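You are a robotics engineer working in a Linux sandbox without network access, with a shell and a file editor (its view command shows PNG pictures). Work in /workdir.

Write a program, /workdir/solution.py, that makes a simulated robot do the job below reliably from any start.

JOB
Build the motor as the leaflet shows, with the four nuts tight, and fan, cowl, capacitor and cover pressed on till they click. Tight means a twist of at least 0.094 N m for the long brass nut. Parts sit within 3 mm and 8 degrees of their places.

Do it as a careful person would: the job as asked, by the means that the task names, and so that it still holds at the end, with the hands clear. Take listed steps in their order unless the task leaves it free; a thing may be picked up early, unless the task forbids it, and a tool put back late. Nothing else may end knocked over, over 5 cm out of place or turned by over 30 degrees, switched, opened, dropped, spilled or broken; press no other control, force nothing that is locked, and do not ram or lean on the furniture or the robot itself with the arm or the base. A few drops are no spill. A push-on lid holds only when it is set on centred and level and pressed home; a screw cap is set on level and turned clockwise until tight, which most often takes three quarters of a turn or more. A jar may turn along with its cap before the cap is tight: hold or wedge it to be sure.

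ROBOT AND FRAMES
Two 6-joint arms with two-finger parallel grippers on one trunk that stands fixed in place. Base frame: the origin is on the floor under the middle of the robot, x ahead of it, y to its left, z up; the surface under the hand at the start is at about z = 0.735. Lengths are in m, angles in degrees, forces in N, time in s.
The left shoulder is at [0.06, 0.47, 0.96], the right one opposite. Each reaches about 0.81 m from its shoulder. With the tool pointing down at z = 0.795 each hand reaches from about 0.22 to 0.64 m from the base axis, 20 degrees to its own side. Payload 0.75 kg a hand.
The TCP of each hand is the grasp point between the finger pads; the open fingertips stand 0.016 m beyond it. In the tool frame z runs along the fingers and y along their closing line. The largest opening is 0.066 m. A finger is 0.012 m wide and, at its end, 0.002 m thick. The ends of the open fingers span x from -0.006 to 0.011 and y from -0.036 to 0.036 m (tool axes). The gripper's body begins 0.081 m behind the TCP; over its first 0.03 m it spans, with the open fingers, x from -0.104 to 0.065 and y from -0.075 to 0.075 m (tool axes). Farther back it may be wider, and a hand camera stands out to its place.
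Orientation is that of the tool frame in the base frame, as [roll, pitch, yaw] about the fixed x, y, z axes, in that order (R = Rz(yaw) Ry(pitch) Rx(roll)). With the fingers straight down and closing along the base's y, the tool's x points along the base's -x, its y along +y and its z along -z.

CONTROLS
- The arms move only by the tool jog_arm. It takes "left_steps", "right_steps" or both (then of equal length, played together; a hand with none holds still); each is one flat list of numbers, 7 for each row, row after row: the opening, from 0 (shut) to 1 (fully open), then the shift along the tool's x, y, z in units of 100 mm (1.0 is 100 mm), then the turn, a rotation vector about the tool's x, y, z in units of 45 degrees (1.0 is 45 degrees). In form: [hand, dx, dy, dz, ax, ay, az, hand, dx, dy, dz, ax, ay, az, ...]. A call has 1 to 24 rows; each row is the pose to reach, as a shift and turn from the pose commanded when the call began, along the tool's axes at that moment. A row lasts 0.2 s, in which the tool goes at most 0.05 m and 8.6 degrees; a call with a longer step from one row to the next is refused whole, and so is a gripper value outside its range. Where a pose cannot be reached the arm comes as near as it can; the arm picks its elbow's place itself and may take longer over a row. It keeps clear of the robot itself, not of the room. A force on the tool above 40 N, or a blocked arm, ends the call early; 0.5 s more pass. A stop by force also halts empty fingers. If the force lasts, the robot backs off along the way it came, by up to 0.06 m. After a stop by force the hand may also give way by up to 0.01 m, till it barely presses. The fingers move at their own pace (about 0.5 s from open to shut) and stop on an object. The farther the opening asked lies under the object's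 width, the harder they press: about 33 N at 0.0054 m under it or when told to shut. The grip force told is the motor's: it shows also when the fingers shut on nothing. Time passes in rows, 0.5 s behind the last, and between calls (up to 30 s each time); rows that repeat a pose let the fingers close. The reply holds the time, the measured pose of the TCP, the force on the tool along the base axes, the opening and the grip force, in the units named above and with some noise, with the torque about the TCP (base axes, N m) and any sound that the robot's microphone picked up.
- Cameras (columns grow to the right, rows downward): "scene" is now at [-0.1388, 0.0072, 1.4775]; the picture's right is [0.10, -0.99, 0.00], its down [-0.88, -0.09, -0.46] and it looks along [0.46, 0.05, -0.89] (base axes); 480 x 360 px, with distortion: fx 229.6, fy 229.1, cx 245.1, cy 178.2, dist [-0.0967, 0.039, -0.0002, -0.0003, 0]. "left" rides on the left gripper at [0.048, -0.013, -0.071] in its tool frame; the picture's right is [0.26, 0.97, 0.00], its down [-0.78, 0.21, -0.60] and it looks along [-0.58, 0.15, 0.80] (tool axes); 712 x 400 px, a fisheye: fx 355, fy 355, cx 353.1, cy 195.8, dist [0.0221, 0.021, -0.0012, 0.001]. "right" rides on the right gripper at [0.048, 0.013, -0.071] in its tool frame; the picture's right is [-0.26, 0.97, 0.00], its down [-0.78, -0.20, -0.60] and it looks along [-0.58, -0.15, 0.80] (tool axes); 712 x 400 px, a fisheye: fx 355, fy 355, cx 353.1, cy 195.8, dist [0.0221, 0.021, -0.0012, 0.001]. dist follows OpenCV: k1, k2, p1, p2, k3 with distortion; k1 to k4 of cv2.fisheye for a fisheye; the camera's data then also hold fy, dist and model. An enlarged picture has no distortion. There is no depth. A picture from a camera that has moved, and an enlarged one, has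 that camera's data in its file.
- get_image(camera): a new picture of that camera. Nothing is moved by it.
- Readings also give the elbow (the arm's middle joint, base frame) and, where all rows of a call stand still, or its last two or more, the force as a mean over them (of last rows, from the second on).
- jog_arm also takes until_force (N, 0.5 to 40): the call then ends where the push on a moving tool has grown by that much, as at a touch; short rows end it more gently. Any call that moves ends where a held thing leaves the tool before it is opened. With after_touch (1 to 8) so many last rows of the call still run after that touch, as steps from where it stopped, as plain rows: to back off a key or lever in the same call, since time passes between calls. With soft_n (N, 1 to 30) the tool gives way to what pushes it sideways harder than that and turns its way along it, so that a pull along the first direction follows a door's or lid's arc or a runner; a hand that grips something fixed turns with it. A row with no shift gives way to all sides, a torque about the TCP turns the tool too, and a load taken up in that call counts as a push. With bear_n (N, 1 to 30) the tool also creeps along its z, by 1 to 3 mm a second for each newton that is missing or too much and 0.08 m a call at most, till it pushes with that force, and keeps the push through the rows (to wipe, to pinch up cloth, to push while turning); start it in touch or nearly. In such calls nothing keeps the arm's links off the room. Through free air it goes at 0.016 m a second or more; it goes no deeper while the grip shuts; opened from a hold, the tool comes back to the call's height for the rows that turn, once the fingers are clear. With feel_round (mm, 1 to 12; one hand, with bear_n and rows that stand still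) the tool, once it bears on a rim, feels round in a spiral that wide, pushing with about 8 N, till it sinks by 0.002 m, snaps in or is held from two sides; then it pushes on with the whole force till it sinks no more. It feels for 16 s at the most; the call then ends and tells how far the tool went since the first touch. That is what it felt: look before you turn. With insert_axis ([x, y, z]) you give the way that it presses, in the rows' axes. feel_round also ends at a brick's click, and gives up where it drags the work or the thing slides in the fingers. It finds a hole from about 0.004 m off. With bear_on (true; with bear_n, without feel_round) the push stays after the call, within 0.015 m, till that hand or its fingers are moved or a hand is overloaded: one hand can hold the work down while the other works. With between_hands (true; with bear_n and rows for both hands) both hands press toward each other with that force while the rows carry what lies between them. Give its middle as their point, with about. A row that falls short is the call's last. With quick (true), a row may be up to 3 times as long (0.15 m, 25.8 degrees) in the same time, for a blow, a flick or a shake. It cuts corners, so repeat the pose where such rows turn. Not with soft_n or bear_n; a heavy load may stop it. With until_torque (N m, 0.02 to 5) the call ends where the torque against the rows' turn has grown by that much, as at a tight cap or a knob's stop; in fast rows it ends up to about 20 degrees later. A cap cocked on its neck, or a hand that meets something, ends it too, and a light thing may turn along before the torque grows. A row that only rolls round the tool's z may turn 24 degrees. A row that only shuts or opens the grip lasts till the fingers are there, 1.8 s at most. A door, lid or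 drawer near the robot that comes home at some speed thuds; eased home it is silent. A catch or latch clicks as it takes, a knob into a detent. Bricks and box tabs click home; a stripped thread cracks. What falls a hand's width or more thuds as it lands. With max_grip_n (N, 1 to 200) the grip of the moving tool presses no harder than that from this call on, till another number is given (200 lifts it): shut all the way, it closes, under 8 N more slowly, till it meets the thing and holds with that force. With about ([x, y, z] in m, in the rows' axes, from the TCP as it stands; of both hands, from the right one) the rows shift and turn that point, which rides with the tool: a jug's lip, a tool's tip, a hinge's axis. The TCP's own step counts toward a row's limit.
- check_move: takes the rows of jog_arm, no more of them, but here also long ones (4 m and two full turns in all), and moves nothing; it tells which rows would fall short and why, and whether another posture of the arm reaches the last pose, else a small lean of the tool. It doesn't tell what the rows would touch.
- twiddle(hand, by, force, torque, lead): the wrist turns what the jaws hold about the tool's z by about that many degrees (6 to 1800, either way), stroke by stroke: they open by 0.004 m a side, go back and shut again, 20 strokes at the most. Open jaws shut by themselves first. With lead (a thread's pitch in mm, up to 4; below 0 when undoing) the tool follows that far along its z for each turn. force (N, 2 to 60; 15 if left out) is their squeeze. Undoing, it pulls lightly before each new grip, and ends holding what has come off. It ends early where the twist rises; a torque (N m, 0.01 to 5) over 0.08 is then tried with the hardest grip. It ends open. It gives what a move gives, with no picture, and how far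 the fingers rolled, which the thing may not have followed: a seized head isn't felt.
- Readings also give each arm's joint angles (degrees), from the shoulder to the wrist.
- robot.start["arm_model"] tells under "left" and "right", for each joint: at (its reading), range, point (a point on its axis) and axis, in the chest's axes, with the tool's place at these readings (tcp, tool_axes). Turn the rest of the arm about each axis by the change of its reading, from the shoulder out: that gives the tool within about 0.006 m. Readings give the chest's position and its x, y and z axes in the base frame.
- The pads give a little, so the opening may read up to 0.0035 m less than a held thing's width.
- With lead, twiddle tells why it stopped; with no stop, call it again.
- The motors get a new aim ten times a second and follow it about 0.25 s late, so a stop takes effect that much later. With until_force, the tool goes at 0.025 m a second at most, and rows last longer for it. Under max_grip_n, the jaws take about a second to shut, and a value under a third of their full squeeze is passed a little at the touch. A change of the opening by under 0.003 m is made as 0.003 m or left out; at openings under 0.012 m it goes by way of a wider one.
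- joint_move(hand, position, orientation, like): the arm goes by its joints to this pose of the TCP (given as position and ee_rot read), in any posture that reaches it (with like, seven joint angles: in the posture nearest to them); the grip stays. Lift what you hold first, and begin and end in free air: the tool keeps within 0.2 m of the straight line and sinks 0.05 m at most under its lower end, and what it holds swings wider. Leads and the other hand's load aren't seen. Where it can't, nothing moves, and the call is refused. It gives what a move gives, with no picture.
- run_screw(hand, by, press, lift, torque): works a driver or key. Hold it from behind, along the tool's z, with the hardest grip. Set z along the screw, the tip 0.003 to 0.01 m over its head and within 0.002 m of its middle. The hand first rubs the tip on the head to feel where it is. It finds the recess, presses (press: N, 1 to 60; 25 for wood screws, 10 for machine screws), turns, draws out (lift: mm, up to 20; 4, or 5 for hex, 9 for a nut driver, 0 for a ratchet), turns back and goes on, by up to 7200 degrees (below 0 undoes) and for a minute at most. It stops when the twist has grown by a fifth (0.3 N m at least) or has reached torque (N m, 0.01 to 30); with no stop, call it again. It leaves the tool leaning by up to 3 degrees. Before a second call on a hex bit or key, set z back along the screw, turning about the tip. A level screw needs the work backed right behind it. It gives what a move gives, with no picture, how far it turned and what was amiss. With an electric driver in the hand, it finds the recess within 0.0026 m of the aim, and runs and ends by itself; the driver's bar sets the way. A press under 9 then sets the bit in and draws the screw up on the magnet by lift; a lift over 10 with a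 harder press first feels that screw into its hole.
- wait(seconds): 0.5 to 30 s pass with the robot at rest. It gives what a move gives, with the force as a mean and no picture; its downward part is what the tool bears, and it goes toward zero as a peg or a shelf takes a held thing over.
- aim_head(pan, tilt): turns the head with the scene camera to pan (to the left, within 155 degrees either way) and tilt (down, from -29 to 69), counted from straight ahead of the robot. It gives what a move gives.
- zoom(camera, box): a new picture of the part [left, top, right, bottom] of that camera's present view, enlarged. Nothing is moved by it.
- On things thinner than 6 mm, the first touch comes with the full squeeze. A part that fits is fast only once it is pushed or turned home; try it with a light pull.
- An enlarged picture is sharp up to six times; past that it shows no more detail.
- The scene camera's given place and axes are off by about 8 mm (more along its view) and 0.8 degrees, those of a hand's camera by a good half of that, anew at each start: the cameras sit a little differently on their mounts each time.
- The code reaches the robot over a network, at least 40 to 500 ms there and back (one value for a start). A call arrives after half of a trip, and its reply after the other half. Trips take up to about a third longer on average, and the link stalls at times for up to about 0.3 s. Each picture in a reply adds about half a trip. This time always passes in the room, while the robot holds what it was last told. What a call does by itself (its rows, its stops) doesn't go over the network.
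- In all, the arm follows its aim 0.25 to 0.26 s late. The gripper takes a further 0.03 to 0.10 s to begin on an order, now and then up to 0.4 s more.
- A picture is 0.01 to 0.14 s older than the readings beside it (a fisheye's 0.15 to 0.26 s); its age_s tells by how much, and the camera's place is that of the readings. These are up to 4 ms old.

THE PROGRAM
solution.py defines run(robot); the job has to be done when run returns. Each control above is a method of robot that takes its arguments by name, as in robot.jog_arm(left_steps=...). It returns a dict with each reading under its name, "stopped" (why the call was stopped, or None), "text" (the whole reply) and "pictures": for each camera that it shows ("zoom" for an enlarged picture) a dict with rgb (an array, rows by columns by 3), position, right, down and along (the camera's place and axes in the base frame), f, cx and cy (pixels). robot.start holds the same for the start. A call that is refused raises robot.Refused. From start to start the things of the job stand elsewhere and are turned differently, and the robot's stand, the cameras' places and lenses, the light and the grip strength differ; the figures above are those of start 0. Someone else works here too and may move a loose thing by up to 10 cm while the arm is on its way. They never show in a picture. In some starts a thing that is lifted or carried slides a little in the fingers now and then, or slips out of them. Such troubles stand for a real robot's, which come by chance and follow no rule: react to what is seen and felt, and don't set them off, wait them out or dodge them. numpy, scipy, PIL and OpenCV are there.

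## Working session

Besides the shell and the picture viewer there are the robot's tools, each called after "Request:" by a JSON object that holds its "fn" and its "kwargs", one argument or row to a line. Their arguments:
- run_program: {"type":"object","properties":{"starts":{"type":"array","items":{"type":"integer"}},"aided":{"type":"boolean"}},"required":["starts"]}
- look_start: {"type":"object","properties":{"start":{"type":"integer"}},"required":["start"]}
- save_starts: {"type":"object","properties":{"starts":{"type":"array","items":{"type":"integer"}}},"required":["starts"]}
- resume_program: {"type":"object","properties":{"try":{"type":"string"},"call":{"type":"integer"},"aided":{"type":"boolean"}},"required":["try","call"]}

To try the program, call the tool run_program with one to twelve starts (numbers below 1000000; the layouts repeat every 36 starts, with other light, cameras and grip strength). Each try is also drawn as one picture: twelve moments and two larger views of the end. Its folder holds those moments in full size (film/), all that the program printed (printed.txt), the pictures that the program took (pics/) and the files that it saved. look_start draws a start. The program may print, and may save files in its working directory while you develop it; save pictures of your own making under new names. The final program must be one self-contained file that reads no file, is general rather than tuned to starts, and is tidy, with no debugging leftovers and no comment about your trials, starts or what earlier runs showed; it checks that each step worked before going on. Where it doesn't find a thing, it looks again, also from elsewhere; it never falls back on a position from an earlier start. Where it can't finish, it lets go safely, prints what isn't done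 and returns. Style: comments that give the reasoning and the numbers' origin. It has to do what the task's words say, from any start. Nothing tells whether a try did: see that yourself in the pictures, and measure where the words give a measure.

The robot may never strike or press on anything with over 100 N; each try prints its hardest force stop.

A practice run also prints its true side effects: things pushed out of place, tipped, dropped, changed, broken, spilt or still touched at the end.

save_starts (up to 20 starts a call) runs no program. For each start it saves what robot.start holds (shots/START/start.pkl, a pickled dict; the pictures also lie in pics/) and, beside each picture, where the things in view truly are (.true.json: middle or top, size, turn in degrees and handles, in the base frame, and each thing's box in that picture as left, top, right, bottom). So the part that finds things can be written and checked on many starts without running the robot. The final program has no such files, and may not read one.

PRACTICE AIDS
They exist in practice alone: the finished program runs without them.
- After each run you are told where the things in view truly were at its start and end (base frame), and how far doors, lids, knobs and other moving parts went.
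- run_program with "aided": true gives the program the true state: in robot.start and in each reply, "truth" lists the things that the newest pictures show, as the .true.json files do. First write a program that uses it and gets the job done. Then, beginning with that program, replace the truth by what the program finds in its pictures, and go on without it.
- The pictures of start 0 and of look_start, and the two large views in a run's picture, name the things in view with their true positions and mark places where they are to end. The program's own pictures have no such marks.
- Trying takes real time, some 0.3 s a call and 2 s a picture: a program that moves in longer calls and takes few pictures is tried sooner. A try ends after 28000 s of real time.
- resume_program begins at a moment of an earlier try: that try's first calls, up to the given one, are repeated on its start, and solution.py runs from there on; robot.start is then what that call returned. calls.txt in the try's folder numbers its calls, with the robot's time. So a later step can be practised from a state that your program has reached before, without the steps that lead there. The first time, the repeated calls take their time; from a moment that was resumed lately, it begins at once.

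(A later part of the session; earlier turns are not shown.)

```bash
cd /workdir && sed -n 1,330p src/m5_plan.py
```

```text
# ---------------------------------------------------------------- room for the hand

FINGERTIP = np.array([3.6, 0, 16]) * MM  # midway between the fingers' ends, in the tool frame
# Joint ranges with a margin; the elbow and the wrist's pitch are kept off their straight, singular positions.
LIMITS = np.array([[-170, -95, 26, -165, 10, -165], [170, 70, 160, 165, 112, 165]]) * DEG


def within_limits(q):
    # With the hand rolled over, its housing meets the forearm some 32 degrees sooner.
    return q is not None and (q >= LIMITS[0]).all() and (q <= LIMITS[1]).all() and q[4] <= LIMITS[1, 4] + 32 * DEG * np.cos(q[5])


def box_points(low, high, spacing):
    axes = [np.linspace(a, b, 2 + int((b - a) / spacing)) for a, b in zip(low, high)]
    grid = np.stack(np.meshgrid(*axes, indexing="ij"), -1).reshape(-1, 3)
    return grid[((grid == low) | (grid == high)).any(1)] * MM


def finger_points():
    """Points on the finger at +y when shut: a wedge that grows toward the hand."""
    points = []
    for back in np.r_[0:20:2.5, 20:98:4]:
        grown = min(back, 68)
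        x0, x1, y0, y1 = min(-3, -1.25 - 0.39 * grown), max(10.5, 8.5 + 0.24 * grown), 0.099 * grown, 2.1 + 0.437 * grown
        xs, ys = np.linspace(x0, x1, 3 + int((x1 - x0) / 4)), np.linspace(y0, y1, 2 + int((y1 - y0) / 4))
        points += [(x, y, 16 - back) for x in xs for y in ys if x in (x0, x1) or y in (y0, y1)]
    return np.array(points) * MM


FINGER_POINTS = finger_points()
# Rail, camera and the housing opposite it, as the robot's description bounds them.
BODY_POINTS = np.vstack([box_points((-28, -75, -111), (28, 75, -81), 6), box_points((28, -23, -105), (65, 23, -68), 6),
                         box_points((-104, -24, -135), (-28, 24, -84), 10), box_points((-35, -35, -230), (35, 35, -111), 18)])


def hand_points(width):
    finger = FINGER_POINTS + [0, width / 2, 0]
    return np.vstack([finger, finger * [1, -1, 1], BODY_POINTS])


def floor_under(points, margin=3 * MM):
    on_tray = (points[..., :2] > np.array(TRAY[0]) * MM - margin) & (points[..., :2] < np.array(TRAY[1]) * MM + margin)
    return np.where(on_tray.all(-1), 0, TABLE)


class Bench:
    """What stands where."""

    def __init__(self, stand):
        self.parts = []
        self.base = np.eye(4)  # the motor base's pose; it creeps on the tray while it is worked on
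        self.ceiling = TABLE  # during a search, anything may stand anywhere up to this height
        # The robot's own platform overhangs the near edge (the robot keeps 15 mm off it); the leaflet stands behind.
        self.fixed = [(BASE, self.base), (FIXTURES, np.eye(4)), (Shape().prism(rectangle(300, 900, 0, (-107, 0)), 770, 848), stand),
                      (Shape().prism(rectangle(50, 500, 0, (50, 0)), -20, 400), pose([0.25, 0, 0], rot_y(12 * DEG)))]

    def solids(self, but=()):
        return [(BASE, self.base)] + [(p.kind.shape, p.pose) for p in self.parts if p not in but]

    def loose(self, kind=None):
        return [p for p in self.parts if not p.fitted and kind in (None, p.kind)]

    def missing(self, kind):
        return KIT[kind] - sum(part.kind is kind for part in self.parts)

    def motor(self, but=()):
        """The base with all that is fitted, as one shape in the bench frame."""
        shape = Shape().add(BASE, self.base)
        for part in self.parts:
            if part.fitted and part not in but:
                shape.add(part.kind.shape, part.pose)
        return shape

    def shift_motor(self, X):
        self.base[:] = X @ self.base
        for part in self.parts:
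            if part.fitted:
                part.pose = X @ part.pose

    def room(self, points, but=(), floor=True):
        """The least distance from points to anything on the bench; 30 mm stands for any more."""
        gap = min(30 * MM, (points[:, 2] - np.maximum(floor_under(points), self.ceiling)).min() if floor else np.inf)
        low = points[points[:, 2] < 0.2]
        for shape, T in self.fixed:
            gap = min(gap, shape.distance(apply(inverse(T), low), gap).min(initial=gap))
        for part in self.parts:
            if part not in but:
                near = low[np.linalg.norm(low - part.middle, axis=1) < part.kind.size + gap]
                if len(near):
                    gap = min(gap, part.kind.shape.distance(apply(inverse(part.pose), near), gap).min())
        return gap


# ---------------------------------------------------------------- choosing grasps

def azimuth(arm, point):
    way = point - apply(arm.geometry.foot, SHOULDER[arm.side])
    return np.arctan2(way[1], way[0])


def rest_joints(side):
    """The hand drawn back to its own side, above everything and out of the head camera's way."""
    return joints_for(side, pose(SHOULDER[side] + [0.28, 0, 0.10], tool_axes(0, 0)))


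def lies(T):
    return tilt_of(T) > 60 * DEG


class Grasp:
    """The tool's pose in a part's frame, with the pads' distance when shut on it and when open.

    `twist` turns the part's frame as it rests into its frame as it is held.
    """

    def __init__(self, kind, heading, lean, width, ahead, height, twist=np.eye(4), cost=0.0):
        R = tool_axes(heading, lean)
        if kind.flat:  # a leaning finger touches with its lower corner, so that little of it reaches below the grip
            self.pad = FINGERTIP + [4.4 * MM * min(1, lean / (25 * DEG)), 0, 0]
        else:  # square to a round part's axis, the fingertips have to pass its widest place
            self.pad = FINGERTIP - UP * (4 if width < 40 * MM else 1.5) * MM * np.clip((abs(np.sin(lean)) - 0.75) / 0.2, 0, 1)
        self.tool = pose(rot_z(heading) @ [ahead, 0, height] - R @ self.pad, R)
        self.heading, self.lean, self.width, self.height, self.twist, self.cost = heading, lean, width, height, twist, cost
        self.style = (lean, width, ahead, height)
        self.wide = min(Arm.JAWS, width + 12 * MM)
        self.loose = min(Arm.JAWS, width + 5 * MM)


class Tamp(Grasp):
    """The fingertips, `width` apart, on a part's top. When they lean, they touch it with their lowest corners."""

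    def __init__(self, kind, lean, width):
        super().__init__(kind, 0, lean, width, 0, kind.height)
        self.pad = FINGERTIP + [6.5 * MM * min(1, lean / (8 * DEG)), 0, 0]
        self.tool[:3, 3] = kind.height * UP - self.tool[:3, :3] @ self.pad
        self.loose = width


def grasps(kind, T, makeshift):
    """The grasps that come at a part at T from above: the usual ones, or else makeshifts for a part in a bad place."""
    holds, heights, twists = kind.holds, [kind.grip], [np.eye(4)]
    leans = np.arange(0, 61 if tilt_of(T) < 5 * DEG else 91, 2.5 if makeshift else 5)
    if lies(T):
        leans = np.arange(-150, 151, 5 if makeshift else 10)
        if kind is not ROTOR:  # held near its middle, it does not swing
            heights = [0.65 * kind.height, 0.5 * kind.height][:1 + makeshift]
        if kind is NUT:  # it lies on a flat, so it is taken across the corners; and either end may be the top
            holds, twists = [(30, 14.9, 0)], [np.eye(4), pose([0, 0, kind.height], rot_x(np.pi))]
    elif kind is NUT and T[2, 3] < TABLE / 2 and makeshift:  # on the table it may stand close to the tray's edge
        heights = [15 * MM]
    elif T[2, 3] < 4 * MM:  # off its holder, a thin ring cannot be reached under
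        heights = [max(kind.grip, 0.4 * MM)]
    if makeshift and not lies(T):
        if kind in (COVER, NUT):  # the jaws square it up as they shut
            twists = [pose(R=rot_z(angle * DEG)) for angle in (range(-20, 21, 10) if kind is COVER else range(-25, 31, 5))]
        elif not kind.fold or kind is SHIELD:  # friction holds it by a chord on the near side, up to 10 degrees off
            holds = [(None, width * np.cos(angle), -width / 2 * np.sin(angle)) for _, width, _ in holds for angle in np.array([0, 5, 10]) * DEG]
    for (heading, width, ahead), lean, twist in itertools.product(holds, leans * DEG, twists):
        for turn in (np.arange(0, 360, 7.5 if heading is None else 360 / kind.fold) + (heading or 0)) * DEG:
            up = T[2, :3] @ twist[:3, :3] @ tool_axes(turn, lean)
            if up[2] < -0.45 and abs(up[1]) < (0.15 if lies(T) else 0.45):
                cost = (max(np.arccos(min(-up[2], 1)), 0 if lies(T) else lean) / (30 * DEG)) ** 2
                cost += makeshift * (1 + (3 * abs(yaw_of(twist)) if twist[2, 2] > 0 else 0) + (30 * -ahead / width if heading is None else 0))
                yield from (Grasp(kind, turn, lean, width * MM, ahead * MM, height, twist, cost) for height in heights)


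def backed(T, by):
    return shifted(T, -by * T[:3, 2])


def strain(arm, poses):
    """How awkward the postures for these tool poses are; infinite if one cannot be reached."""
    worst = 0.0
    for T in poses:
        q = arm.geometry.joints(T)
        if not within_limits(q):
            return np.inf
        # The hand follows its command badly near the shoulder's stop, with a nearly straight elbow or wrist, and
        # with a much rolled forearm.
        _, shoulder, elbow, roll, pitch, spin = q / DEG
        worst = max(worst, max(0, shoulder - 67) / 2 + max(0, 52 - elbow) / 11 + max(0, 34 - elbow) / 6
                    + max(0, 30 - pitch) / 12 + (roll / 70) ** 2 + (spin / 160) ** 2)
    return worst


def can_lift(arm, q, weight, margin=0.2):
    """The shoulder's motor is at its limit when gravity pulls the joint 2.5 degrees from its command."""
    return q is not None and (not weight or arm.sag(q, weight)[1] < (2.5 - margin) * DEG)


def crowding(gap, enough, least):
    return np.inf if gap < least else 6 * max(0, 1 - gap / enough) ** 2


LOOK_FROM = 45 * MM  # how far the open hand stands back from a part to look at it


def approach(bench, arm, part, T, grasp):
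    """The cost of getting the open hand round a part to T, and whether it has to come straight down for that."""
    hand = hand_points(grasp.wide)
    at_grasp = apply(T, hand)
    # The finger's points lie 2 mm outside its true corners, so they may seem to touch the floor.
    if ((at_grasp[:, 2] - floor_under(at_grasp)).min() < (-2 if part.kind.flat else 0.5 - 2.5 * np.sin(tilt_of(T))) * MM
            or part.kind.shape.distance(apply(grasp.tool, hand)).min() < 1.5 * MM):
        return np.inf, False

    def cramp(poses):
        return max(crowding(bench.room(apply(X, hand), [part], floor=False), 10 * MM, 2.5 * MM) + strain(arm, [X]) for X in poses)

    there = cramp([T, shifted(T, 15 * MM * UP)])
    if there == np.inf:
        return there, False
    return min((max(there, cramp([backed(T, LOOK_FROM / 2), backed(T, LOOK_FROM)])), False),
               (max(there, cramp([shifted(T, 30 * MM * UP)])) + 2.5, True))


def way_out(bench, arm, part, T, grasp):
    """The shortest level shift after which a part taken with the tool at T can be raised, or None.

    A heavy part far out has to be drawn nearer first, and one beside the robot's platform away from it.
    """
    points = np.vstack([hand_points(grasp.width)[::2], apply(inverse(grasp.tool), part.kind.hull)])

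    def clear(shifts):
        return all(bench.room(apply(shifted(T, shift), points), [part], floor=False) > 2 * MM for shift in shifts)

    weight = part.kind.weight
    for margin, far in itertools.product((0.2, 0.05) if weight else [0], np.arange(0, 201, 20) * MM):
        for turn in np.array([180, 160, 200, 135, 225, 90, 270, 45, 315, 0] if far else [0]) * DEG:
            shift = rot_z(azimuth(arm, T[:3, 3]) + turn) @ [far, 0, 0]
            q = arm.geometry.joints(shifted(T, shift + 25 * MM * UP))
            if (within_limits(q) and can_lift(arm, q, weight, margin)
                    and clear(shift * gone / far + (3 if weight else 15) * MM * UP for gone in np.arange(20 * MM, far + MM, 10 * MM))
                    and clear(shift + height * MM * UP for height in (40, 70, 100))):
                return shift
    return None


def place_crowding(bench, part, grasp, poses, rise):
    hand = hand_points(grasp.loose)
    gap = 30 * MM
    # The fingertips may end just above what the part sits on, so the test begins a little higher.
    for T, height in itertools.product(poses, np.linspace(3.5 * MM, rise, 2 + int(rise / (20 * MM)))):
        gap = min(gap, bench.room(apply(shifted(T, height * UP), hand), [part]))
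        if gap < 1 * MM:
            break
    return crowding(gap, 5 * MM, 1 * MM)


class Goal:
    """A place for a part on `site`, with the heights (mm) of its foot: clear of everything, first able to touch,
    where it is let go, and home.

    `within`: how well it has to be aimed. `caught`: once below this it cannot go astray. `slack`: how far above home
    it may stay. `fold`: the symmetry of the fit, as for a Kind. `tamps`: the openings with which fingertips can press
    on the part. `clicks`: it is a push fit. `onto`: the goal of a part that it goes over, and that may lean.
    """

    def __init__(self, site, kind, at, clear, entry, release, home, within=0.9, caught=None, slack=1.2, fold=0, tamps=(),
                 clicks=False, onto=None):
        self.site, self.kind, self.at, self.fold = site, kind, np.array(at) * MM, fold
        self.clear, self.entry, self.release, self.home = clear * MM, entry * MM, release * MM, home * MM
        self.within, self.caught, self.slack = within * MM, (caught or max(entry - 2.5, release + 2)) * MM, slack * MM
        self.tamps, self.clicks, self.onto = tamps, clicks, onto
        self.part, self.plan, self.stuck = None, None, False  # the part that has been let go here, and how

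    def pose(self, z, R=np.eye(3)):
        return self.site @ set_down(self.kind, R, self.at, z)

    def attitudes(self, grasp):
        """The ways in which the part may be turned here, each with a cost."""
        if self.fold and not isinstance(grasp, Tamp):
            return [(0.0, rot_z(yaw * DEG)) for yaw in np.arange(0, 360, 360 / self.fold)]
        return [(0.0, rot_z(yaw * DEG - grasp.heading)) for yaw in np.arange(0, 360, 7.5)]

    def prospect(self, R):
        """What is still to be done for a part that is left here."""
        return 0.0


class Spot(Goal):
    """A free place on the tray where a part is set down, to be taken up again with a better grip.

    `outlook` gives the cost of going on from a resting pose.
    """

    def __init__(self, kind, at, lying, outlook):
        super().__init__(np.eye(4), kind, at / MM, 25, 0, 0, 0)
        self.lying, self.outlook, self.known = lying, outlook, {}

    def attitudes(self, grasp):
        # Let go at up to 0.6 of the angle at which it would tip over, a part rocks back upright.
        most = min(0.6 * np.arctan(min(self.kind.radius, 30 * MM) / (self.kind.height / 2)), 30 * DEG) * (self.kind is not NUT)
        tips = [(0, np.pi / 2), (0, -np.pi / 2)] if self.lying else [(3 * share ** 2, share * most) for share in {0, 0.5, 1} if most or not share]
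        hinge = unit(grasp.tool[:3, 1] * [1, 1, 0])
        return [(cost, rot_z(yaw - grasp.heading) @ rot(hinge * tip)) for cost, tip in tips
                for yaw in np.arange(0, 360, 30 if self.lying else 15) * DEG]

    def rest(self, R):
        """The pose in which the part ends when let go in the attitude R."""
        return self.pose(0, on_side(self.kind, np.arctan2(R[1, 2], R[0, 2])) if self.lying else rot_z(yaw_of(R)))

    def prospect(self, R):
        key = round(np.arctan2(R[1, 2], R[0, 2]) / (30 * DEG)) % 12 if self.lying else 0
            self.known[key] = self.outlook(self.rest(R))


class Plan:
    """A way to move a part: it is taken (`from_above`, or along the fingers), drawn out by `drag` and left at `goal`
    in the attitude R."""

    def __init__(self, cost, part=None, goal=None, arm=None, grasp=None, R=None, from_above=False, drag=None):
        self.cost, self.part, self.goal, self.arm, self.grasp, self.R = cost, part, goal, arm, grasp, R
        self.from_above, self.drag = from_above, drag
        self.turned = 0  # how many rows of a stroke the hand has turned a nut

    def __bool__(self):
        return bool(self.cost < np.inf)

    @property
    def pick(self):
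        """The tool's pose as it takes the part."""
        return self.part.pose @ self.grasp.twist @ self.grasp.tool

    def tool(self, z, turn=0.0):
        """The tool's pose with the part at the height z, turned clockwise by `turn`."""
        return self.goal.pose(z, rot_z(-turn) @ self.R) @ self.grasp.tool
```

```bash
cd /workdir && sed -n 331,600p src/m5_plan.py
```

```text
def cheapest(plans):
    return min(plans, key=lambda plan: plan.cost, default=Plan(np.inf))


def plan_placing(bench, arm, part, grasp, goal, heights=None, sweep=0.0):
    """The best way to have a part at a goal, given how it is held: at these heights, and turned by up to `sweep`."""
    options, heights = [], heights or [goal.release]
    for cost, R in goal.attitudes(grasp):
        there = [goal.pose(z, rot_z(-turn) @ R) @ grasp.tool for turn in sorted({0, sweep / 2, sweep}) for z in heights]
        above = goal.pose(goal.clear, R) @ grasp.tool
        cost += 2 * strain(arm, there + [above])
        if cost < np.inf:
            options.append((cost + 3 * (not can_lift(arm, arm.geometry.joints(above), part.kind.weight, 0.05)), R, there))
    best = Plan(np.inf)
    for cost, R, there in sorted(options, key=lambda option: option[0]):
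        if cost >= best.cost:
            break
        cost += place_crowding(bench, part, grasp, there, goal.clear - heights[0])
        if cost < best.cost:
            best = cheapest([best, Plan(cost + goal.prospect(R), part, goal, arm, grasp, R)])
    return best


def plan_touch(bench, arms, goal, grasp_at, heights, sweep=0.0):
    """The best way to get at the part that has been left at a goal; `grasp_at` gives the grasp for a lean."""
    best = Plan(np.inf)
    for lean, arm in itertools.product(np.arange(0, 61, 5) * DEG, arms):
        cost = (lean / (30 * DEG)) ** 2
        if cost < best.cost:
            plan = plan_placing(bench, arm, goal.part, grasp_at(lean), goal, heights, sweep)
            plan.cost += cost
            best = cheapest([best, plan])
    return best


def plan_move(bench, arms, part, start, goal, makeshift=False):
    """The best way to take a part from the pose `start` to a goal in one go."""
    options, placings, best = [], {}, Plan(np.inf)
    for grasp in grasps(part.kind, start, makeshift):
        T = start @ grasp.twist @ grasp.tool
        options += [(grasp.cost + strain(arm, [T]), arm, grasp, T) for arm in arms]
    for least, arm, grasp, T in sorted(options, key=lambda option: option[0]):
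        # Grasps that differ only by a turn which the goal allows are set down alike.
        key = (arm, grasp.style, round(grasp.heading / DEG, 1) % (360 / goal.fold) if goal.fold else 0)
        if least + (placings[key].cost if key in placings else 0) >= best.cost:
            continue
        cost, from_above = approach(bench, arm, part, T, grasp)
        if cost + grasp.cost >= best.cost:
            continue
        if key not in placings:
            placings[key] = plan_placing(bench, arm, part, grasp, goal)
        placing = placings[key]
        cost += grasp.cost + placing.cost
        drag = way_out(bench, arm, part, T, grasp) if cost < best.cost else None
        if drag is not None:
            R = placing.R @ rot_z(placing.grasp.heading - grasp.heading)
            best = cheapest([best, Plan(cost + np.linalg.norm(drag) / (60 * MM), part, goal, arm, grasp, R, from_above, drag)])
    return best


def room_on_tray(bench, part, lying):
    """A grid of places on the tray, and the gap that would stay round a part at each."""
    grid = np.array([(x, y, 15) for x in range(-140, 121, 20) for y in range(-380, 381, 20)]) * MM
    room = np.min([shape.distance(apply(inverse(T), grid * [1, 1, level]), 0.2)
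                   for shape, T in bench.solids([part]) + bench.fixed[1:3] for level in (0.1, 1)], axis=0)
    room = np.minimum(room, np.minimum(grid[:, :2] - np.array(TRAY[0]) * MM, np.array(TRAY[1]) * MM - grid[:, :2]).min(1) + 10 * MM)
    return grid, room - (part.kind.size if lying else part.kind.radius)


def free_spots(bench, part, arms, lying):
    """Places on the tray with room for a part and a leaning hand: the best near each arm, and the best for both."""
    grid, room = room_on_tray(bench, part, lying)
    # A hand that points down is at ease about 0.42 m from its shoulder, and at its end 0.2 m farther.
    beyond = [np.linalg.norm((grid - apply(arm.geometry.foot, SHOULDER[arm.side]))[:, :2], axis=1) - 0.42 for arm in arms]
    unease = [(far / 0.1) ** 2 + 30 * (far > 0.2) for far in beyond]
    tight = np.where(room > 12 * MM, (np.maximum(0, 70 * MM - room) / (20 * MM)) ** 2, np.inf)
    picks = {np.argmin(tight + cost) for cost in unease + [np.max(unease, axis=0)]}
    return [grid[k, :2] for k in picks if tight[k] < np.inf]


def plan_putting_down(bench, arm, grasp):
    """The nearest free place where an arm can set its load down just as it hangs."""
    part = arm.load
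    grid, room = room_on_tray(bench, part, lies(part.pose))
    for at in grid[np.argsort(np.linalg.norm(grid - part.middle, axis=1) + 20 * np.maximum(0, 20 * MM - room))]:
        R = rot_z(azimuth(arm, at) - azimuth(arm, part.middle)) @ part.pose[:3, :3]
        plan = Plan(0, part, Spot(part.kind, at[:2], lies(part.pose), None), arm, grasp, R)
        if strain(arm, [plan.tool(0), plan.tool(25 * MM)]) < np.inf and place_crowding(bench, part, grasp, [plan.tool(0)], 25 * MM) < np.inf:
            return plan
    raise Trouble(f"there is no place to set the {part.kind.name} down")


def plan_via_spot(bench, arms, part, goal, plan_to):
    """The best of the plans that `plan_to` gives for free spots, counting what then remains to reach the goal."""
    def onward(T):
        return 3 + (plan_move(bench, arms, part, T, goal).cost if goal else 0)

    def standing(at):
        return Spot(part.kind, at, False, onward)

    def lying(at):
        def outlook(T):
            cost = onward(T)
            return cost if cost < np.inf or not stands else 3 + plan_move(bench, arms, part, T, standing(at)).cost
        return Spot(part.kind, at, True, outlook)

    stands = part.kind is not ROTOR  # the rotor cannot stand on its tip
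    best = cheapest(plan_to(standing(at)) for at in free_spots(bench, part, arms, False) if stands)
    for at in free_spots(bench, part, arms, True) if part.kind.lies else ():
        best = best or plan_to(lying(at))
    return best


def plan_part(bench, arms, part, goal, good_enough):
    """The first move that brings a part to a goal: straight there if that is easy, else by way of a free spot."""
    best = Plan(np.inf)
    for makeshift in (False, True):
        def plan_to(target):
            return plan_move(bench, arms, part, part.pose, target, makeshift)

        if goal and best.cost > good_enough:
            best = cheapest([best, plan_to(goal)])
        if best.cost > good_enough:
            staged = plan_via_spot(bench, arms, part, goal, plan_to)
            best = staged if staged.cost < best.cost - 1 else best
        good_enough = 18
    return best


def plan_job(bench, arms, parts, goal, good_enough):
    """The first move toward getting one of the parts to a goal, be it to clear a neighbour out of the way."""
    best = cheapest(plan_move(bench, arms, part, part.pose, goal) for part in parts)
    for part in parts:
        if best.cost > good_enough:
            best = cheapest([best, plan_part(bench, arms, part, goal, good_enough)])
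    for part, other in itertools.product(parts, bench.loose()):
        if not best and other is not part and np.linalg.norm(other.middle - part.middle) < 0.15:
            bench.parts.remove(other)
            helps = plan_part(bench, arms, part, goal, 30)
            bench.parts.append(other)
            if helps:
                best = plan_part(bench, arms, other, None, 12)
    return best


# ---------------------------------------------------------------- ways through the air

def drawn_in(arm, T):
    """Joint angles for T, or for the nearest pose toward the shoulder to which the arm can lift its load."""
    toward = rot_z(azimuth(arm, T[:3, 3])) @ [1, 0, 0]
    for back in np.arange(0, 200, 10) * MM:
        q = arm.geometry.joints(shifted(T, -back * toward))
        if can_lift(arm, q, arm.load.kind.weight if arm.load else 0) and q[2] > LIMITS[0, 2]:
            return q
    return None


def route(bench, arm, goal, points, but=()):
    """Joint angles to swing through, so that `points` (tool frame) get to `goal` well clear of everything."""
    start, tool = arm.q, arm.geometry.tool
    ends = [apply(tool(q), points) for q in (start, goal)]
    ends_room = [bench.room(P, but) for P in ends]

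    def spare(a, b):
        moved = np.linalg.norm(apply(tool(a), points) - apply(tool(b), points), axis=1).max()
        least = np.inf
        for q in np.linspace(a, b, 3 + int(moved / (12 * MM)))[1:-1]:
            P = apply(tool(q), points)
            # In a fast swing the hand strays by 15 mm; near the ends it is slow, and may be as near as the ends are.
            needed = min(15 * MM, *(room - 1 * MM + 0.15 * np.linalg.norm(P - end, axis=1).max() for room, end in zip(ends_room, ends)))
            least = min(least, bench.room(P, but) - needed)
            if least < -10 * MM:
                break
        return least

    def raised(q, by):
        return drawn_in(arm, shifted(tool(q), by * UP))

    def swung_up(q, by):  # a stretched arm rises only by its shoulder
        reach = np.linalg.norm((tool(q)[:3, 3] - apply(arm.geometry.foot, SHOULDER[arm.side]))[:2])
        return q - [0, by / reach, 0, 0, 0, 0] if can_lift(arm, q, arm.load.kind.weight if arm.load else 0, 0.05) else None

    def ways():
        lows, heights = [P[:, 2].min() for P in ends], np.array([60, 110, 160, 200, 260, 320]) * MM
        yield []
        for height, rises in itertools.product(heights, itertools.product((raised, swung_up), repeat=2)):
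            yield [rise(q, height - low) for rise, q, low in zip(rises, (start, goal), lows) if height > low + 10 * MM]
        chance = np.random.default_rng(0)
        for height in np.tile(heights[3:], 14):  # out of a tight corner by some step aside, and then up
            steps = [arm.geometry.joints(shifted(tool(q), chance.uniform([-0.06, -0.06, 0], [0.03, 0.06, 0.06]))) for q in (start, goal)]
            steps = [step if within_limits(step) else q for step, q in zip(steps, (start, goal))]
            yield [steps[0], *(swung_up(q, max(0, height - low)) for q, low in zip(steps, lows)), steps[1]]

    best = (-np.inf, None)
    for vias in ways():
        path, room = [start] + [q for q in vias if q is not None] + [goal], np.inf
        for a, b in zip(path, path[1:]):
            room = min(room, spare(a, b)) if room > best[0] else room
        if room >= 0:
            return path[1:]
        best = max(best, (room, path[1:]), key=lambda option: option[0])
    if best[0] < -6 * MM:
        raise Trouble(f"no clear way for the {arm.side} hand")
    return best[1]


# ---------------------------------------------------------------- places to look from

def arm_points(arm, q=None):
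    """A thinned-out cloud of an arm's hand and forearm."""
    q = arm.q if q is None else q
    tool = arm.geometry.tool(q)
    wrist = apply(tool, [0, 0, -WRIST_TO_TCP])
    back = -rot_z(q[0]) @ rot_y(q[1] + q[2]) @ UP * FOREARM
    return np.vstack([apply(tool, hand_points(arm.JAWS)[::12]), wrist + np.linspace(0, 1, 12)[:, None] * back])


def apart(A, B):
    return np.sqrt(((A[:, None] - B) ** 2).sum(-1).min())


def viewpoint(bench, arm, part, blockers=(), keep_off=None, beside=None):
    """Joint angles from which the hand camera sees a part well, or None.

    `keep_off`: points to stay away from. `beside`: another eye, from whose line of sight this one is to differ.
    """
    middle, options, hand = part.middle, [], hand_points(arm.JAWS)[::2]
    toward = azimuth(arm, middle)
    blockers = [(shape, inverse(T)) for shape, T in [*bench.solids([part]), *blockers]]
    for turn, steep, far in itertools.product(np.arange(-75, 76, 15) * DEG, np.arange(20, 71, 10) * DEG, (0.15, 0.19, 0.24, 0.31)):
        sight = rot_z(toward + turn) @ [np.sin(steep), 0, -np.cos(steep)]
        eye = middle - sight * (far + part.kind.size)
        postures = []
        for off_axis in np.array([18, 30, 42]) * DEG:  # the camera sees between the fingers from 5 to 60 degrees
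            R = tool_axes(toward + turn, steep - off_axis)
            T = pose(eye - R @ arm.eye[:3, 3], R)
            postures.append((strain(arm, [T]), off_axis, T))
        cost, _, T = min(postures, key=lambda posture: posture[:2])
        if cost < np.inf:
            cost = 0.4 * cost + 8 * far + np.abs(arm.geometry.joints(T) - arm.q).max() / 4
            if beside is not None:
                cost += 4 * (sight @ unit(middle - beside)) ** 2
            options.append((cost, T, eye))
    best = (np.inf, None)
    for cost, T, eye in sorted(options, key=lambda option: option[0]):
        if cost >= best[0]:
            break
        local = apply(inverse(part.pose), eye)
        P = part.kind.shape.outline(local)[0]
        P = apply(part.pose, P[~part.kind.shape.hides(P, local, 0.1 * MM)])
        hidden = np.any([shape.hides(apply(back, P), apply(back, eye), -0.5 * MM) for shape, back in blockers], axis=0)
        cost += 6 * hidden.mean()
        if cost < best[0] and bench.room(apply(T, hand)) > 20 * MM:
            q = arm.geometry.joints(T)
            if keep_off is None or apart(arm_points(arm, q), keep_off) > 55 * MM:
                best = (cost, q)
    return best[1]
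```

```bash
cd /workdir && cat src/m6_find.py && sed -n 1,180p src/m3_shapes.py
```

```text
# ---------------------------------------------------------------- finding loose parts

def spread(across, up, tilt, turn):
    return np.array([across * MM, across * MM, up * MM, tilt * DEG, tilt * DEG, turn * DEG])


def turns(kind, step):
    """Turns about its axis that cover all looks of a part, `step` metres apart at its rim."""
    period = 2 * np.pi / kind.fold if kind.fold else 0
    return np.linspace(0, period, 1 + int(period * kind.radius / step), endpoint=False)


def set_down(kind, R, at, level):
    """The pose in which a part, turned by R, has its middle over `at` and its lowest point at `level`."""
    middle = R @ kind.middle
    return pose([at[0] - middle[0], at[1] - middle[1], level - (kind.hull @ R[2]).min() * (R[2, 2] < 0.999)], R)


def on_side(kind, heading):
    """Lying with its top toward `heading`; a hexagon lies on a flat."""
    return rot_z(heading) @ rot_y(np.pi / 2) @ rot_z(np.pi / 2)


def resting_poses(kind, view, pixel, reach, lying):
    """The ways in which a part seen within `reach` metres of a pixel may rest there."""
    attitudes = ([on_side(kind, a * DEG) for a in range(0, 180 if kind is NUT else 360, 10)] if lying
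                 else [rot_z(a) for a in turns(kind, 4 * MM)])
    poses = []
    for level, margin in ((0, reach), (TABLE, -reach)):
        at = view.on_level(pixel, level + (kind.radius if lying else kind.height / 2))[0]
        if floor_under(at, margin) == level:
            poses += [set_down(kind, R, at, level) for R in attitudes]
    # A wide part that stands over the tray's edge tips outward till its rim meets the table.
    at = view.on_level(pixel, TABLE / 3 + kind.height / 2)[0]
    beyond = np.r_[at[:2] - np.array(TRAY[1]) * MM, np.array(TRAY[0]) * MM - at[:2]]
    if not lying and kind.radius > 20 * MM and -reach < beyond.max() < kind.size + reach:
        hinge = rot_z(beyond.argmax() * np.pi / 2) @ [0, 1, 0]
        for tilt, R in itertools.product(np.array([14, 22, 30]) * DEG, attitudes):
            R = rot(hinge * tilt) @ R
            poses.append(set_down(kind, R, at, TABLE))
    return poses


def propped_poses(kind, view, pixel):
    """The ways in which a fallen part at a pixel may be propped up on a holder or on another part."""
    poses = []
    for tilt, toward, spin in itertools.product((15, 30, 45), range(0, 360, 30), turns(kind, 12 * MM)):
        R = rot(rot_z(toward * DEG) @ [0, tilt * DEG, 0]) @ rot_z(spin)
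        middle = apply(set_down(kind, R, (0, 0), 0), kind.middle)
        poses.append(set_down(kind, R, view.on_level(pixel, middle[2])[0], 0))
    return poses


def leans(T):
    return 5 * DEG < tilt_of(T) < 60 * DEG


def rests(kind, T):
    """Could a part stay at T: not in the tray, and not hanging beside it?"""
    hull = apply(T, kind.hull)
    if (hull[:, 2] - floor_under(hull, -3 * MM)).min() < (-6 if leans(T) else -3) * MM:
        return False
    return hull[:, 2].min() < TABLE + 4 * MM or floor_under(apply(T, kind.middle), 4 * MM) == 0


def slid_to_floor(view, kind, T):
    """A leaning part, moved along the line of sight till its lowest point is on the table or the tray."""
    hull, sight = apply(T, kind.hull), T[:3, 3] - view.camera[:3, 3]
    lowest = hull[hull[:, 2].argmin()]
    return shifted(T, sight * (floor_under(lowest, -8 * MM) + 1 * MM - lowest[2]) / sight[2])


def doubt_for(kind, T, doubt):
    """A round part's turn about its own axis cannot be seen, so a fit has to leave it alone."""
    return doubt if kind.fold or lies(T) else np.r_[doubt[:5], 1e-4]


def refine(view, kind, T, reaches):
    """Fit a resting part to one view: only a leaning one may change its tilt and height."""
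    return fit([(view, kind.shape)], T, doubt_for(kind, T, spread(4, 3, 6, 8) if leans(T) else spread(4, 0.3, 0.4, 8)), reaches)


def likeness(view, kind, wood):
    """0 to 1 for each pixel: has it the colour of this kind of part?"""
    light = 2 * np.log(view.smooth(1.5)) - wood
    red, blue, tolerance, _ = kind.colour
    like = np.exp(-((light[..., 0] - light[..., 1] - red) ** 2 + (light[..., 2] - light[..., 1] - blue) ** 2) / (2 * tolerance ** 2))
    return like * (light[..., 1] < -0.5) if kind.colour is BLACK else like


def pixel_grid(view, step=4):
    height, width = view.rgb.shape[:2]
    return np.stack(np.meshgrid(np.arange(step // 2, width, step), np.arange(step // 2, height, step)), -1)


def judge(view, kind, T, wood):
    """0 to 1: how well a view bears out the edges and the colour of a part at T."""
    P, uv, normal = view.outline(kind.shape, T)
    eye = apply(inverse(T), view.camera[:3, 3])
    if not rests(kind, T) or len(P) < 0.3 * (~kind.shape.hides(kind.shape.outline(eye)[0], eye, 0.1 * MM)).sum():
        return 0.0
    scale = view.pixels_per_metre(P.mean(0))
    pixels = np.random.default_rng(0).uniform(uv.min(0) - 8 * MM * scale, uv.max(0) + 8 * MM * scale, (800, 2))
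    pixels = pixels[view.contains(pixels) & ~view.blocked(view.on_level(pixels, P[:, 2].mean()))]
    behind, like = apply(inverse(T), view.on_level(pixels, 2 * TABLE)), sample(likeness(view, kind, wood), pixels)
    inside, around = kind.shape.hides(behind, eye, 0.3 * MM), ~kind.shape.hides(behind, eye, -2.5 * MM)
    # The colour has to end where the part ends: the leaflet, too, is grey and full of edges.
    contrast = like[inside].sum() / max(inside.sum(), 1) - 2 * np.percentile(np.r_[like[around], 0], 70)
    return view.edge_fit(uv, normal, 1.0).mean() * np.clip(contrast / kind.colour[3], 0, 1)


def slide(view, kind, guesses, reach, grain):
    """The guessed poses, each slid to where it fits a view best; the best first."""
    slid = [seek(view, kind.shape, [T], reach, grain) for T in guesses]
    return [T for T, _ in sorted(slid, key=lambda found: -found[1])]


def examine(view, kind, guesses, reach, wood):
    """The pose near the guessed ones that a view bears out best, as its score and the pose."""
    slid = [T for T in slide(view, kind, guesses, reach, np.clip(kind.size / 15, 0.7 * MM, 2 * MM)) if leans(T) or rests(kind, T)]
    fitted = [refine(view, kind, T, np.array([2.5, 2, 1.5, 1, 1]) * MM)[0] for T in slid[:6]]
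    fitted = [slid_to_floor(view, kind, T) if leans(T) else T for T in fitted]
    return max([(judge(view, kind, T, wood), T) for T in fitted], key=lambda found: found[0], default=(0, None))


class Search:
    """A search for the parts whose places are unknown, in views of one camera. Those that are found join the bench."""

    def __init__(self, bench, views, close=False):
        self.bench, self.views, self.close = bench, views, close
        self.floors, self.free, wood, anything = [], [], [], []
        for view in views:
            view.blockers += bench.solids() + bench.fixed[1:]
            grid = pixel_grid(view).reshape(-1, 2)
            floor = view.on_level(grid, 0)
            self.floors.append(floor)
            self.free.append(~view.blocked(floor, -2.5 * MM) & (floor_under(floor, 0.14) == 0)
                             & (floor[:, 0] > TABLE_FRONT) & (floor[:, 0] < LEAFLET))
            view.blockers.append((TRAY_SHAPE, np.eye(4)))
            anything.append(view.tone[grid[:, 1], grid[:, 0]])
            wood.append(anything[-1][self.free[-1] & (floor_under(floor) == 0)])
        self.wood = 2 * np.log(np.median(np.vstack(wood if sum(map(len, wood)) > 30 else anything), axis=0))

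    def seeds(self, kind):
        """The best-seen patches of the kind's colour, as views and pixels."""
        found = []
        for view, floor, clear in zip(self.views, self.floors, self.free):
            grid = pixel_grid(view)
            if clear.any():
                radius = min(kind.size, 1.3 * kind.radius) * view.pixels_per_metre(np.median(floor[clear], axis=0)) / 4
                like = likeness(view, kind, self.wood)[grid[..., 1], grid[..., 0]] * clear.reshape(grid.shape[:2])
                mass = cv2.GaussianBlur(like.astype(np.float32), (0, 0), 0.6 * radius, borderType=cv2.BORDER_CONSTANT)
                mass -= cv2.GaussianBlur(like.astype(np.float32), (0, 0), 2 * radius)
                for row, column in np.argwhere((mass == cv2.dilate(mass, np.ones((5, 5)))) & (mass > kind.colour[3] / 5)):
                    aside = np.abs(grid[row, column] / view.rgb.shape[1::-1] - 0.5).max()
                    found.append((mass[row, column] * (1 - aside), view, grid[row, column]))
        kept = []
        for _, view, pixel in sorted(found, key=lambda seed: -seed[0]):
            at = view.on_level(pixel, kind.height / 2)[0]
            if all(np.linalg.norm(at - other) > max(kind.size, 15 * MM) for *_, other in kept):
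                kept.append((view, pixel, at))
        return [seed[:2] for seed in kept[:self.bench.missing(kind) + 5]]

    def at_seed(self, kind, view, pixel):
        reach = max(9 * MM, 0.6 * kind.size)
        found = (0, None)
        # The rarer a way of resting, the better it has to fit.
        for likely, handicap, poses in ((True, 0, lambda: resting_poses(kind, view, pixel, reach, False)),
                                        (kind.lies, 0.05, lambda: resting_poses(kind, view, pixel, reach, True)),
                                        (self.close and not kind.lies, 0.08, lambda: propped_poses(kind, view, pixel))):
            if likely and found[0] < 0.55:
                score, T = examine(view, kind, poses(), reach, self.wood)
                found = (score - handicap, T) if score - handicap > found[0] else found
        return found

    def confirm(self, part):
        """The score of a part where it is believed to be; its pose changes only if that is clearly off."""
        score, T = max([examine(view, part.kind, [part.pose], 5 * MM, self.wood) for view in self.views
                        if view.contains(view.project(part.middle))[0]], key=lambda found: found[0], default=(0, None))
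        if score > 0.25 and np.linalg.norm(apply(T, part.kind.middle) - part.middle) > 3 * MM:
            part.pose = T
        return score

    def admit(self, part):
        if self.bench.missing(part.kind) and self.bench.room(part.middle[None], floor=False) > 0:
            self.bench.parts.append(part)
            back = inverse(part.pose)
            for view, floor, free in zip(self.views, self.floors, self.free):
                view.blockers.append((part.kind.shape, part.pose))
                free &= ~part.kind.shape.hides(apply(back, floor), apply(back, view.camera[:3, 3]), -2.5 * MM)

    def run(self, believed, enough):
        """Admit what scores `enough`, or a little less where it was believed to be; returns the doubtful finds."""
        hints = []
        # Big parts come before small ones, as what has been found explains its patch of colour.
        for kind in KIT:
            for part in believed:
                if part.kind is kind:
                    part.score = self.confirm(part)
                    self.admit(part) if part.score > enough - 0.12 else hints.append(part)
            finds = [self.at_seed(kind, *seed) for seed in self.seeds(kind)] if self.bench.missing(kind) else []
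            for score, T in sorted(finds, key=lambda found: -found[0]):
                if score > 0.15:
                    part = Part(kind, T)
                    part.score = score  # DEV
                    self.admit(part) if score > enough else hints.append(part)
        return hints
def fingers(width):
    """Both fingers in the tool frame, `width` (m) apart. Only the three sharp outlines of each are edges."""
    shape, h = Shape(), width / MM / 2
    for s in (1, -1):
        shape.line((8.5, s * h, 16), (-1.25, s * h, 16), 10)
        shape.line((-1.25, s * h, 16), (-15.7, s * (h + 3.95), -24), 20)
        shape.line((8.5, s * (h + 2.1), 16), (14.5, s * (h + 15.2), -14), 20)
    return shape


def hand_solids(width):
    """What of a hand can hide things: the rail, the housing beside it and the fingers."""
    shape, h = Shape().prism(rectangle(28, 75, 0), -111, -81).prism(rectangle(38, 24, 0, (-66, 0)), -135, -84), width / 2
    for s in (1, -1):
        # Each face as a normal and a point on it: inner, outer, the two flanks, tip, root.
        faces = [((0, -s, -0.099), (0, s * h, 16 * MM)), ((0, s, 0.437), (0, s * (h + 2.1 * MM), 16 * MM)),
                 ((1, 0, 0.2), (8.5 * MM, 0, 16 * MM)), ((-1, 0, 0.361), (-1.25 * MM, 0, 16 * MM)),
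                 ((0, 0, 1), (0, 0, 16 * MM)), ((0, 0, -1), (0, 0, -60 * MM))]
        shape.hulls.append(np.array([[*unit(n), unit(n) @ p] for n, p in faces]))
    return shape


ROD, ROD_TOP, FLANGE_TOP, SEAT_TOP = 28.0, 131.9, 41.65, 51.2
CUP, CUP_TOP, BOX, BOX_TOP = (0, 72.0), 27.85, (0, -72.0), 33.5


def motor_base():
    shape = Shape().rounded_block(50, 95, 0, 8.1, 2.25, count=20).tube(0, 28, 0, 34)
    shape.loop(rectangle(36.85, 36.85, FLANGE_TOP), 14).loop(rectangle(36.85, 36.85, 34), 10)
    shape.prism(rectangle(36.85, 36.85, 0), 34, FLANGE_TOP)
    for x, y, _ in rectangle(ROD, ROD, 0):
        shape.wall(2.9, FLANGE_TOP + 2, ROD_TOP - 2, (x, y), 14).ring(2, ROD_TOP, (x, y), 10)
        shape.tube(0, 2.9, FLANGE_TOP, ROD_TOP - 1, (x, y))
    for x, y, _ in rectangle(40.05, 84.6, 0):  # bolt heads
        shape.ring(3.75, 11.05, (x, y), 10)
    shape.ring(25.4, 46.75).ring(23.6, 46.75).tube(23.6, 25.4, FLANGE_TOP, 46.75)  # spigot
    shape.ring(16.3, SEAT_TOP).ring(13.1, SEAT_TOP).tube(13.1, 16.3, FLANGE_TOP, SEAT_TOP).ring(6.5, 41.75, count=20)
    shape.ring(15.85, CUP_TOP, CUP, 24).ring(13.8, CUP_TOP, CUP, 24).wall(15.85, 8.1, CUP_TOP, CUP, 5)
    shape.tube(13.8, 15.85, 8.1, CUP_TOP, CUP)
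    shape.loop(rectangle(24.95, 18.7, BOX_TOP, BOX)).loop(rectangle(22.4, 16.2, BOX_TOP, BOX), 6)
    return shape.prism(rectangle(24.95, 18.7, 0, BOX), 8.1, BOX_TOP)


BASE = motor_base()


def hexagon(z):
    return [(7.45 * np.cos(a), 7.45 * np.sin(a), z) for a in np.radians(np.arange(0, 360, 60))]


def nut_shape():
    shape = Shape().prism(hexagon(0), 0, 18)
    for z in (0, 18):
        shape.loop(hexagon(z), 5).ring(3.35, z, count=18)
    for a, b in zip(hexagon(0), hexagon(18)):
        shape.line(a, b, 7)
    return shape


def rotor_shape():
    shape = Shape().ring(3.75, 127, count=20).ring(5, 125.8, count=20).wall(5, 88, 125, count=20).wall(5, 2, 32, count=12)
    shape.ring(6.9, 85.6, count=20).ring(8.4, 82, count=20).ring(14.25, 81.8).ring(14.4, 38.7).wall(15.4, 44, 77, count=16)
    return shape.tube(0, 5, 1, 125.8).tube(0, 14.25, 38.7, 81.8).tube(0, 15.4, 43.3, 77.3)


def shield_shape():
    shape = Shape().ring(5.9, 24, count=24).ring(25.6, 24).ring(26.6, 23.1).ring(29.9, 16).ring(29.9, 10.3)
    shape.wall(26.6, 16, 23, count=3).tube(5.9, 26.6, 3, 23.1).tube(5.9, 29.9, 10.3, 16).tube(5.9, 16.3, 0, 24)
    for x, y, _ in rectangle(ROD, ROD, 0):
        shape.ring(8, 16, (x, y), 20).ring(3.55, 16, (x, y), 14).ring(8, 10.3, (x, y), 20).tube(3.55, 8, 10.3, 16, (x, y))
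    return shape


def fan_shape():
    shape = Shape().ring(25, 1.5, count=60).ring(9, 13.1, count=30).ring(8.05, 14.1, count=30).tube(0, 25, 0, 1.5).tube(0, 9, 0, 13.1)
    for R in (rot_z(blade * 40 * DEG) for blade in range(9)):
        for side in (0.9, -0.9):
            shape.line(R @ [10, side, 12.4], R @ [24.8, side, 12.4], 5)
        shape.line(R @ [24.8, 0, 2], R @ [24.8, 0, 12.4], 3).prism(np.array(rectangle(7.9, 0.9, 0, (16.9, 0))) @ R.T, 0, 12.4)
    return shape


def cowl_shape():
    shape = Shape().ring(30, 0, count=60).wall(30, 0, 33, count=14).tube(27, 30, 0, 33).tube(0, 30, 31, 33)
    for r in (30, 27, 23.3, 21, 17.8, 15.5, 12.3, 10.1, 6.9):  # the grille
        shape.ring(r, 32.95, count=int(1.5 * r))
    return shape


def spring_shape():
    """A thin ring with three waves."""
    shape, a = Shape().tube(8.6, 12.7, 0.5, 1.5), np.arange(60) * 6 * DEG
    for r, wave in ((12.68, 0.47), (8.58, 0.40)):
        shape.edge(np.c_[r * np.cos(a), r * np.sin(a), 1 + wave * np.cos(3 * a)],
                    np.c_[-r * np.sin(a), r * np.cos(a), -3 * wave * np.sin(3 * a)], 0)
    return shape


# Colours as the logarithms of red and of blue over green, less those of the tray's wood (which takes out a
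# camera's colour cast); then a tolerance, and the least share of a part's picture that has the colour.
GREY, TEAL, BLACK = (-0.135, 0.265, 0.05, 0.14), (-0.64, 0.19, 0.15, 0.2), (-0.16, 0.33, 0.08, 0.4)
BRASS, GOLD, ORANGE = (0.22, -0.66, 0.2, 0.2), (0.05, -0.35, 0.1, 0.15), (0.5, -0.5, 0.15, 0.2)
BLUE_BAND = (-0.37, 0.82, 0.17, 0.04)


class Kind:
    """A kind of part, its frame at the middle of its foot.

    `fold`: its symmetry about z (0 if round). `grip`: the height of the fingertips when they hold it; if it is
    `flat`, that of their lower corners. `holds`: the ways to take it, each as the hand's heading (degrees, None
    for any), the width between the pads and how far ahead of the axis they touch. `squeeze`: the grip force.
    `weight`: in N, where it matters. `lies`: it can rest on its side.
    """

    def __init__(self, name, shape, colour, radius, height, grip, holds, fold=0, flat=False, squeeze=200, weight=0.0, lies=False):
        self.name, self.shape, self.colour, self.holds, self.fold = name, shape, colour, holds, fold
        self.flat, self.squeeze, self.weight, self.lies = flat, squeeze, weight, lies
        self.radius, self.height, self.grip = radius * MM, height * MM, grip * MM
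        self.middle, self.size = np.array([0, 0, self.height / 2]), np.hypot(self.radius, self.height / 2)
        round_ = np.arange(0, 360, 22.5) * DEG
        self.hull = np.vstack([shape.edges[shape.edges[:, 6] == 0, :3], shape.outline((0, 0, 1))[0]]
                              + [np.c_[x + r * np.cos(round_), y + r * np.sin(round_), np.full(16, z)]
                                 for x, y, _, r, low, high in shape.tubes for z in (low, high)])


SPRING = Kind("wave spring", spring_shape(), GOLD, 13, 2, -1.5, [(None, 25.4, 0)], fold=3, flat=True, squeeze=12)
BEARING = Kind("bearing", Shape().ring(12.75, 8, count=50).ring(11.05, 8, count=50).ring(7.07, 8).ring(5.85, 8, count=30)
               .ring(5.15, 7.25, count=30).ring(12.9, 0.6, count=50).wall(12.9, 1, 7.5, count=5).tube(5.15, 12.9, 0.6, 7.9),
               GREY, 13, 8, 4.8, [(None, 25.8, 0)], flat=True, squeeze=20)
STATOR = Kind("stator", Shape().ring(30, 72, count=70).ring(28, 72).ring(27, 71, count=60).ring(30, 0, count=70).ring(17.2, 56)
              .wall(30, 0, 72, count=24).tube(27, 30, 0, 71).tube(17.2, 27, 14, 56),
              TEAL, 30, 72, 62, [(None, 60, 0)], weight=4.3, lies=True)
ROTOR = Kind("rotor", rotor_shape(), GREY, 15.5, 127, 112, [(None, 10, 0)], weight=2.2, lies=True)
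SHIELD = Kind("top end shield", shield_shape(), GREY, 47.6, 24, 18.5, [(None, 53.2, 0)], fold=4, flat=True)
WASHER = Kind("washer", Shape().ring(7.35, 2).ring(3.55, 2, count=30).ring(7.5, 0.2).tube(3.55, 7.4, 0.2, 2),
              GREY, 7.5, 2, -3, [(None, 15, 0)], flat=True, squeeze=12)
NUT = Kind("nut", nut_shape(), BRASS, 7.5, 18, 11.5, [(0, 12.9, 0)], fold=6, lies=True)
SLINGER = Kind("slinger ring", Shape().ring(10, 5, count=50).ring(5.9, 5, count=30).ring(5.05, 4.3, count=30).ring(10, 0.1, count=50)
               .wall(10, 0, 5, count=3).tube(5.05, 10, 0.1, 5), ORANGE, 10, 5, 1.5, [(None, 20, 0)], flat=True, squeeze=12)
FAN = Kind("fan", fan_shape(), GREY, 25, 14, 5, [(None, 50, 0)], fold=9, flat=True, squeeze=20)
COWL = Kind("cowl", cowl_shape(), TEAL, 30, 33, 24, [(None, 60, 0)], squeeze=20, lies=True)
CAPACITOR = Kind("capacitor", Shape().ring(10.95, 52.3).ring(12.5, 50.9).ring(12.5, 40).ring(12.5, 30.1).ring(12.5, 1.5)
                 .wall(12.5, 2, 50, count=20).tube(0, 12.5, 1.5, 50.9),
                 BLUE_BAND, 12.5, 52.3, 40, [(None, 25, 0)], squeeze=20, lies=True)
COVER = Kind("cover", Shape().rounded_block(24.9, 18.9, 6.4, 16.4, 1.2, count=14).loop(rectangle(21.3, 15.3, 0.3), 8)
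             .prism(rectangle(21.3, 15.3, 0), 0.3, 6.4), BLACK, 31, 16.4, 9.5, [(0, 37.8, 0), (90, 49.8, 0)], fold=2, flat=True, squeeze=20)
KIT = {STATOR: 1, COWL: 1, COVER: 1, SHIELD: 1, FAN: 1, ROTOR: 1, CAPACITOR: 1, NUT: 4, BEARING: 2, SLINGER: 1, SPRING: 1, WASHER: 4}


class Part:
    def __init__(self, kind, T):
        self.kind, self.pose, self.fitted = kind, T, False

    @property
    def middle(self):
        return apply(self.pose, self.kind.middle)


# The kit's tray, 12 mm thick, with its holders at fixed places about the motor (mm).
TRAY, TABLE, TABLE_FRONT, LEAFLET = ((-175, -440), (155, 440)), -12 * MM, -230 * MM, 218 * MM
NESTS = [(SPRING, (-125, 160, 8)), (BEARING, (-125, 220, 6)), (BEARING, (-125, 280, 6)), (SLINGER, (85, 280, 6))]
NESTS += [(WASHER, (-130, -150 - 48 * k, 8)) for k in range(4)]
ROTOR_STAND = (-26, 277)


def fixtures():
    shape = Shape().tube(5.4, 19, 0, 34.6, ROTOR_STAND)
    for kind, (x, y, z) in NESTS:
        if kind in (SPRING, WASHER):
            shape.prism(rectangle(kind.radius / MM + 6, 0.42 * kind.radius / MM, 0, (x, y)), 0, z)
        else:
            shape.tube(0, 6, 0, z, (x, y))
    for y in (435, -435):  # handles
        shape.prism(rectangle(72, 10, 0, (-10, y)), 0, 40)
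    return shape


FIXTURES = fixtures()
# The tray's solid ends a little under its top, so that it hides nothing that lies on it.
TRAY_SHAPE = Shape().loop(rectangle(165, 440, 0, (-10, 0)), 60).prism(rectangle(163, 438, 0, (-10, 0)), -12, -1.5)
```

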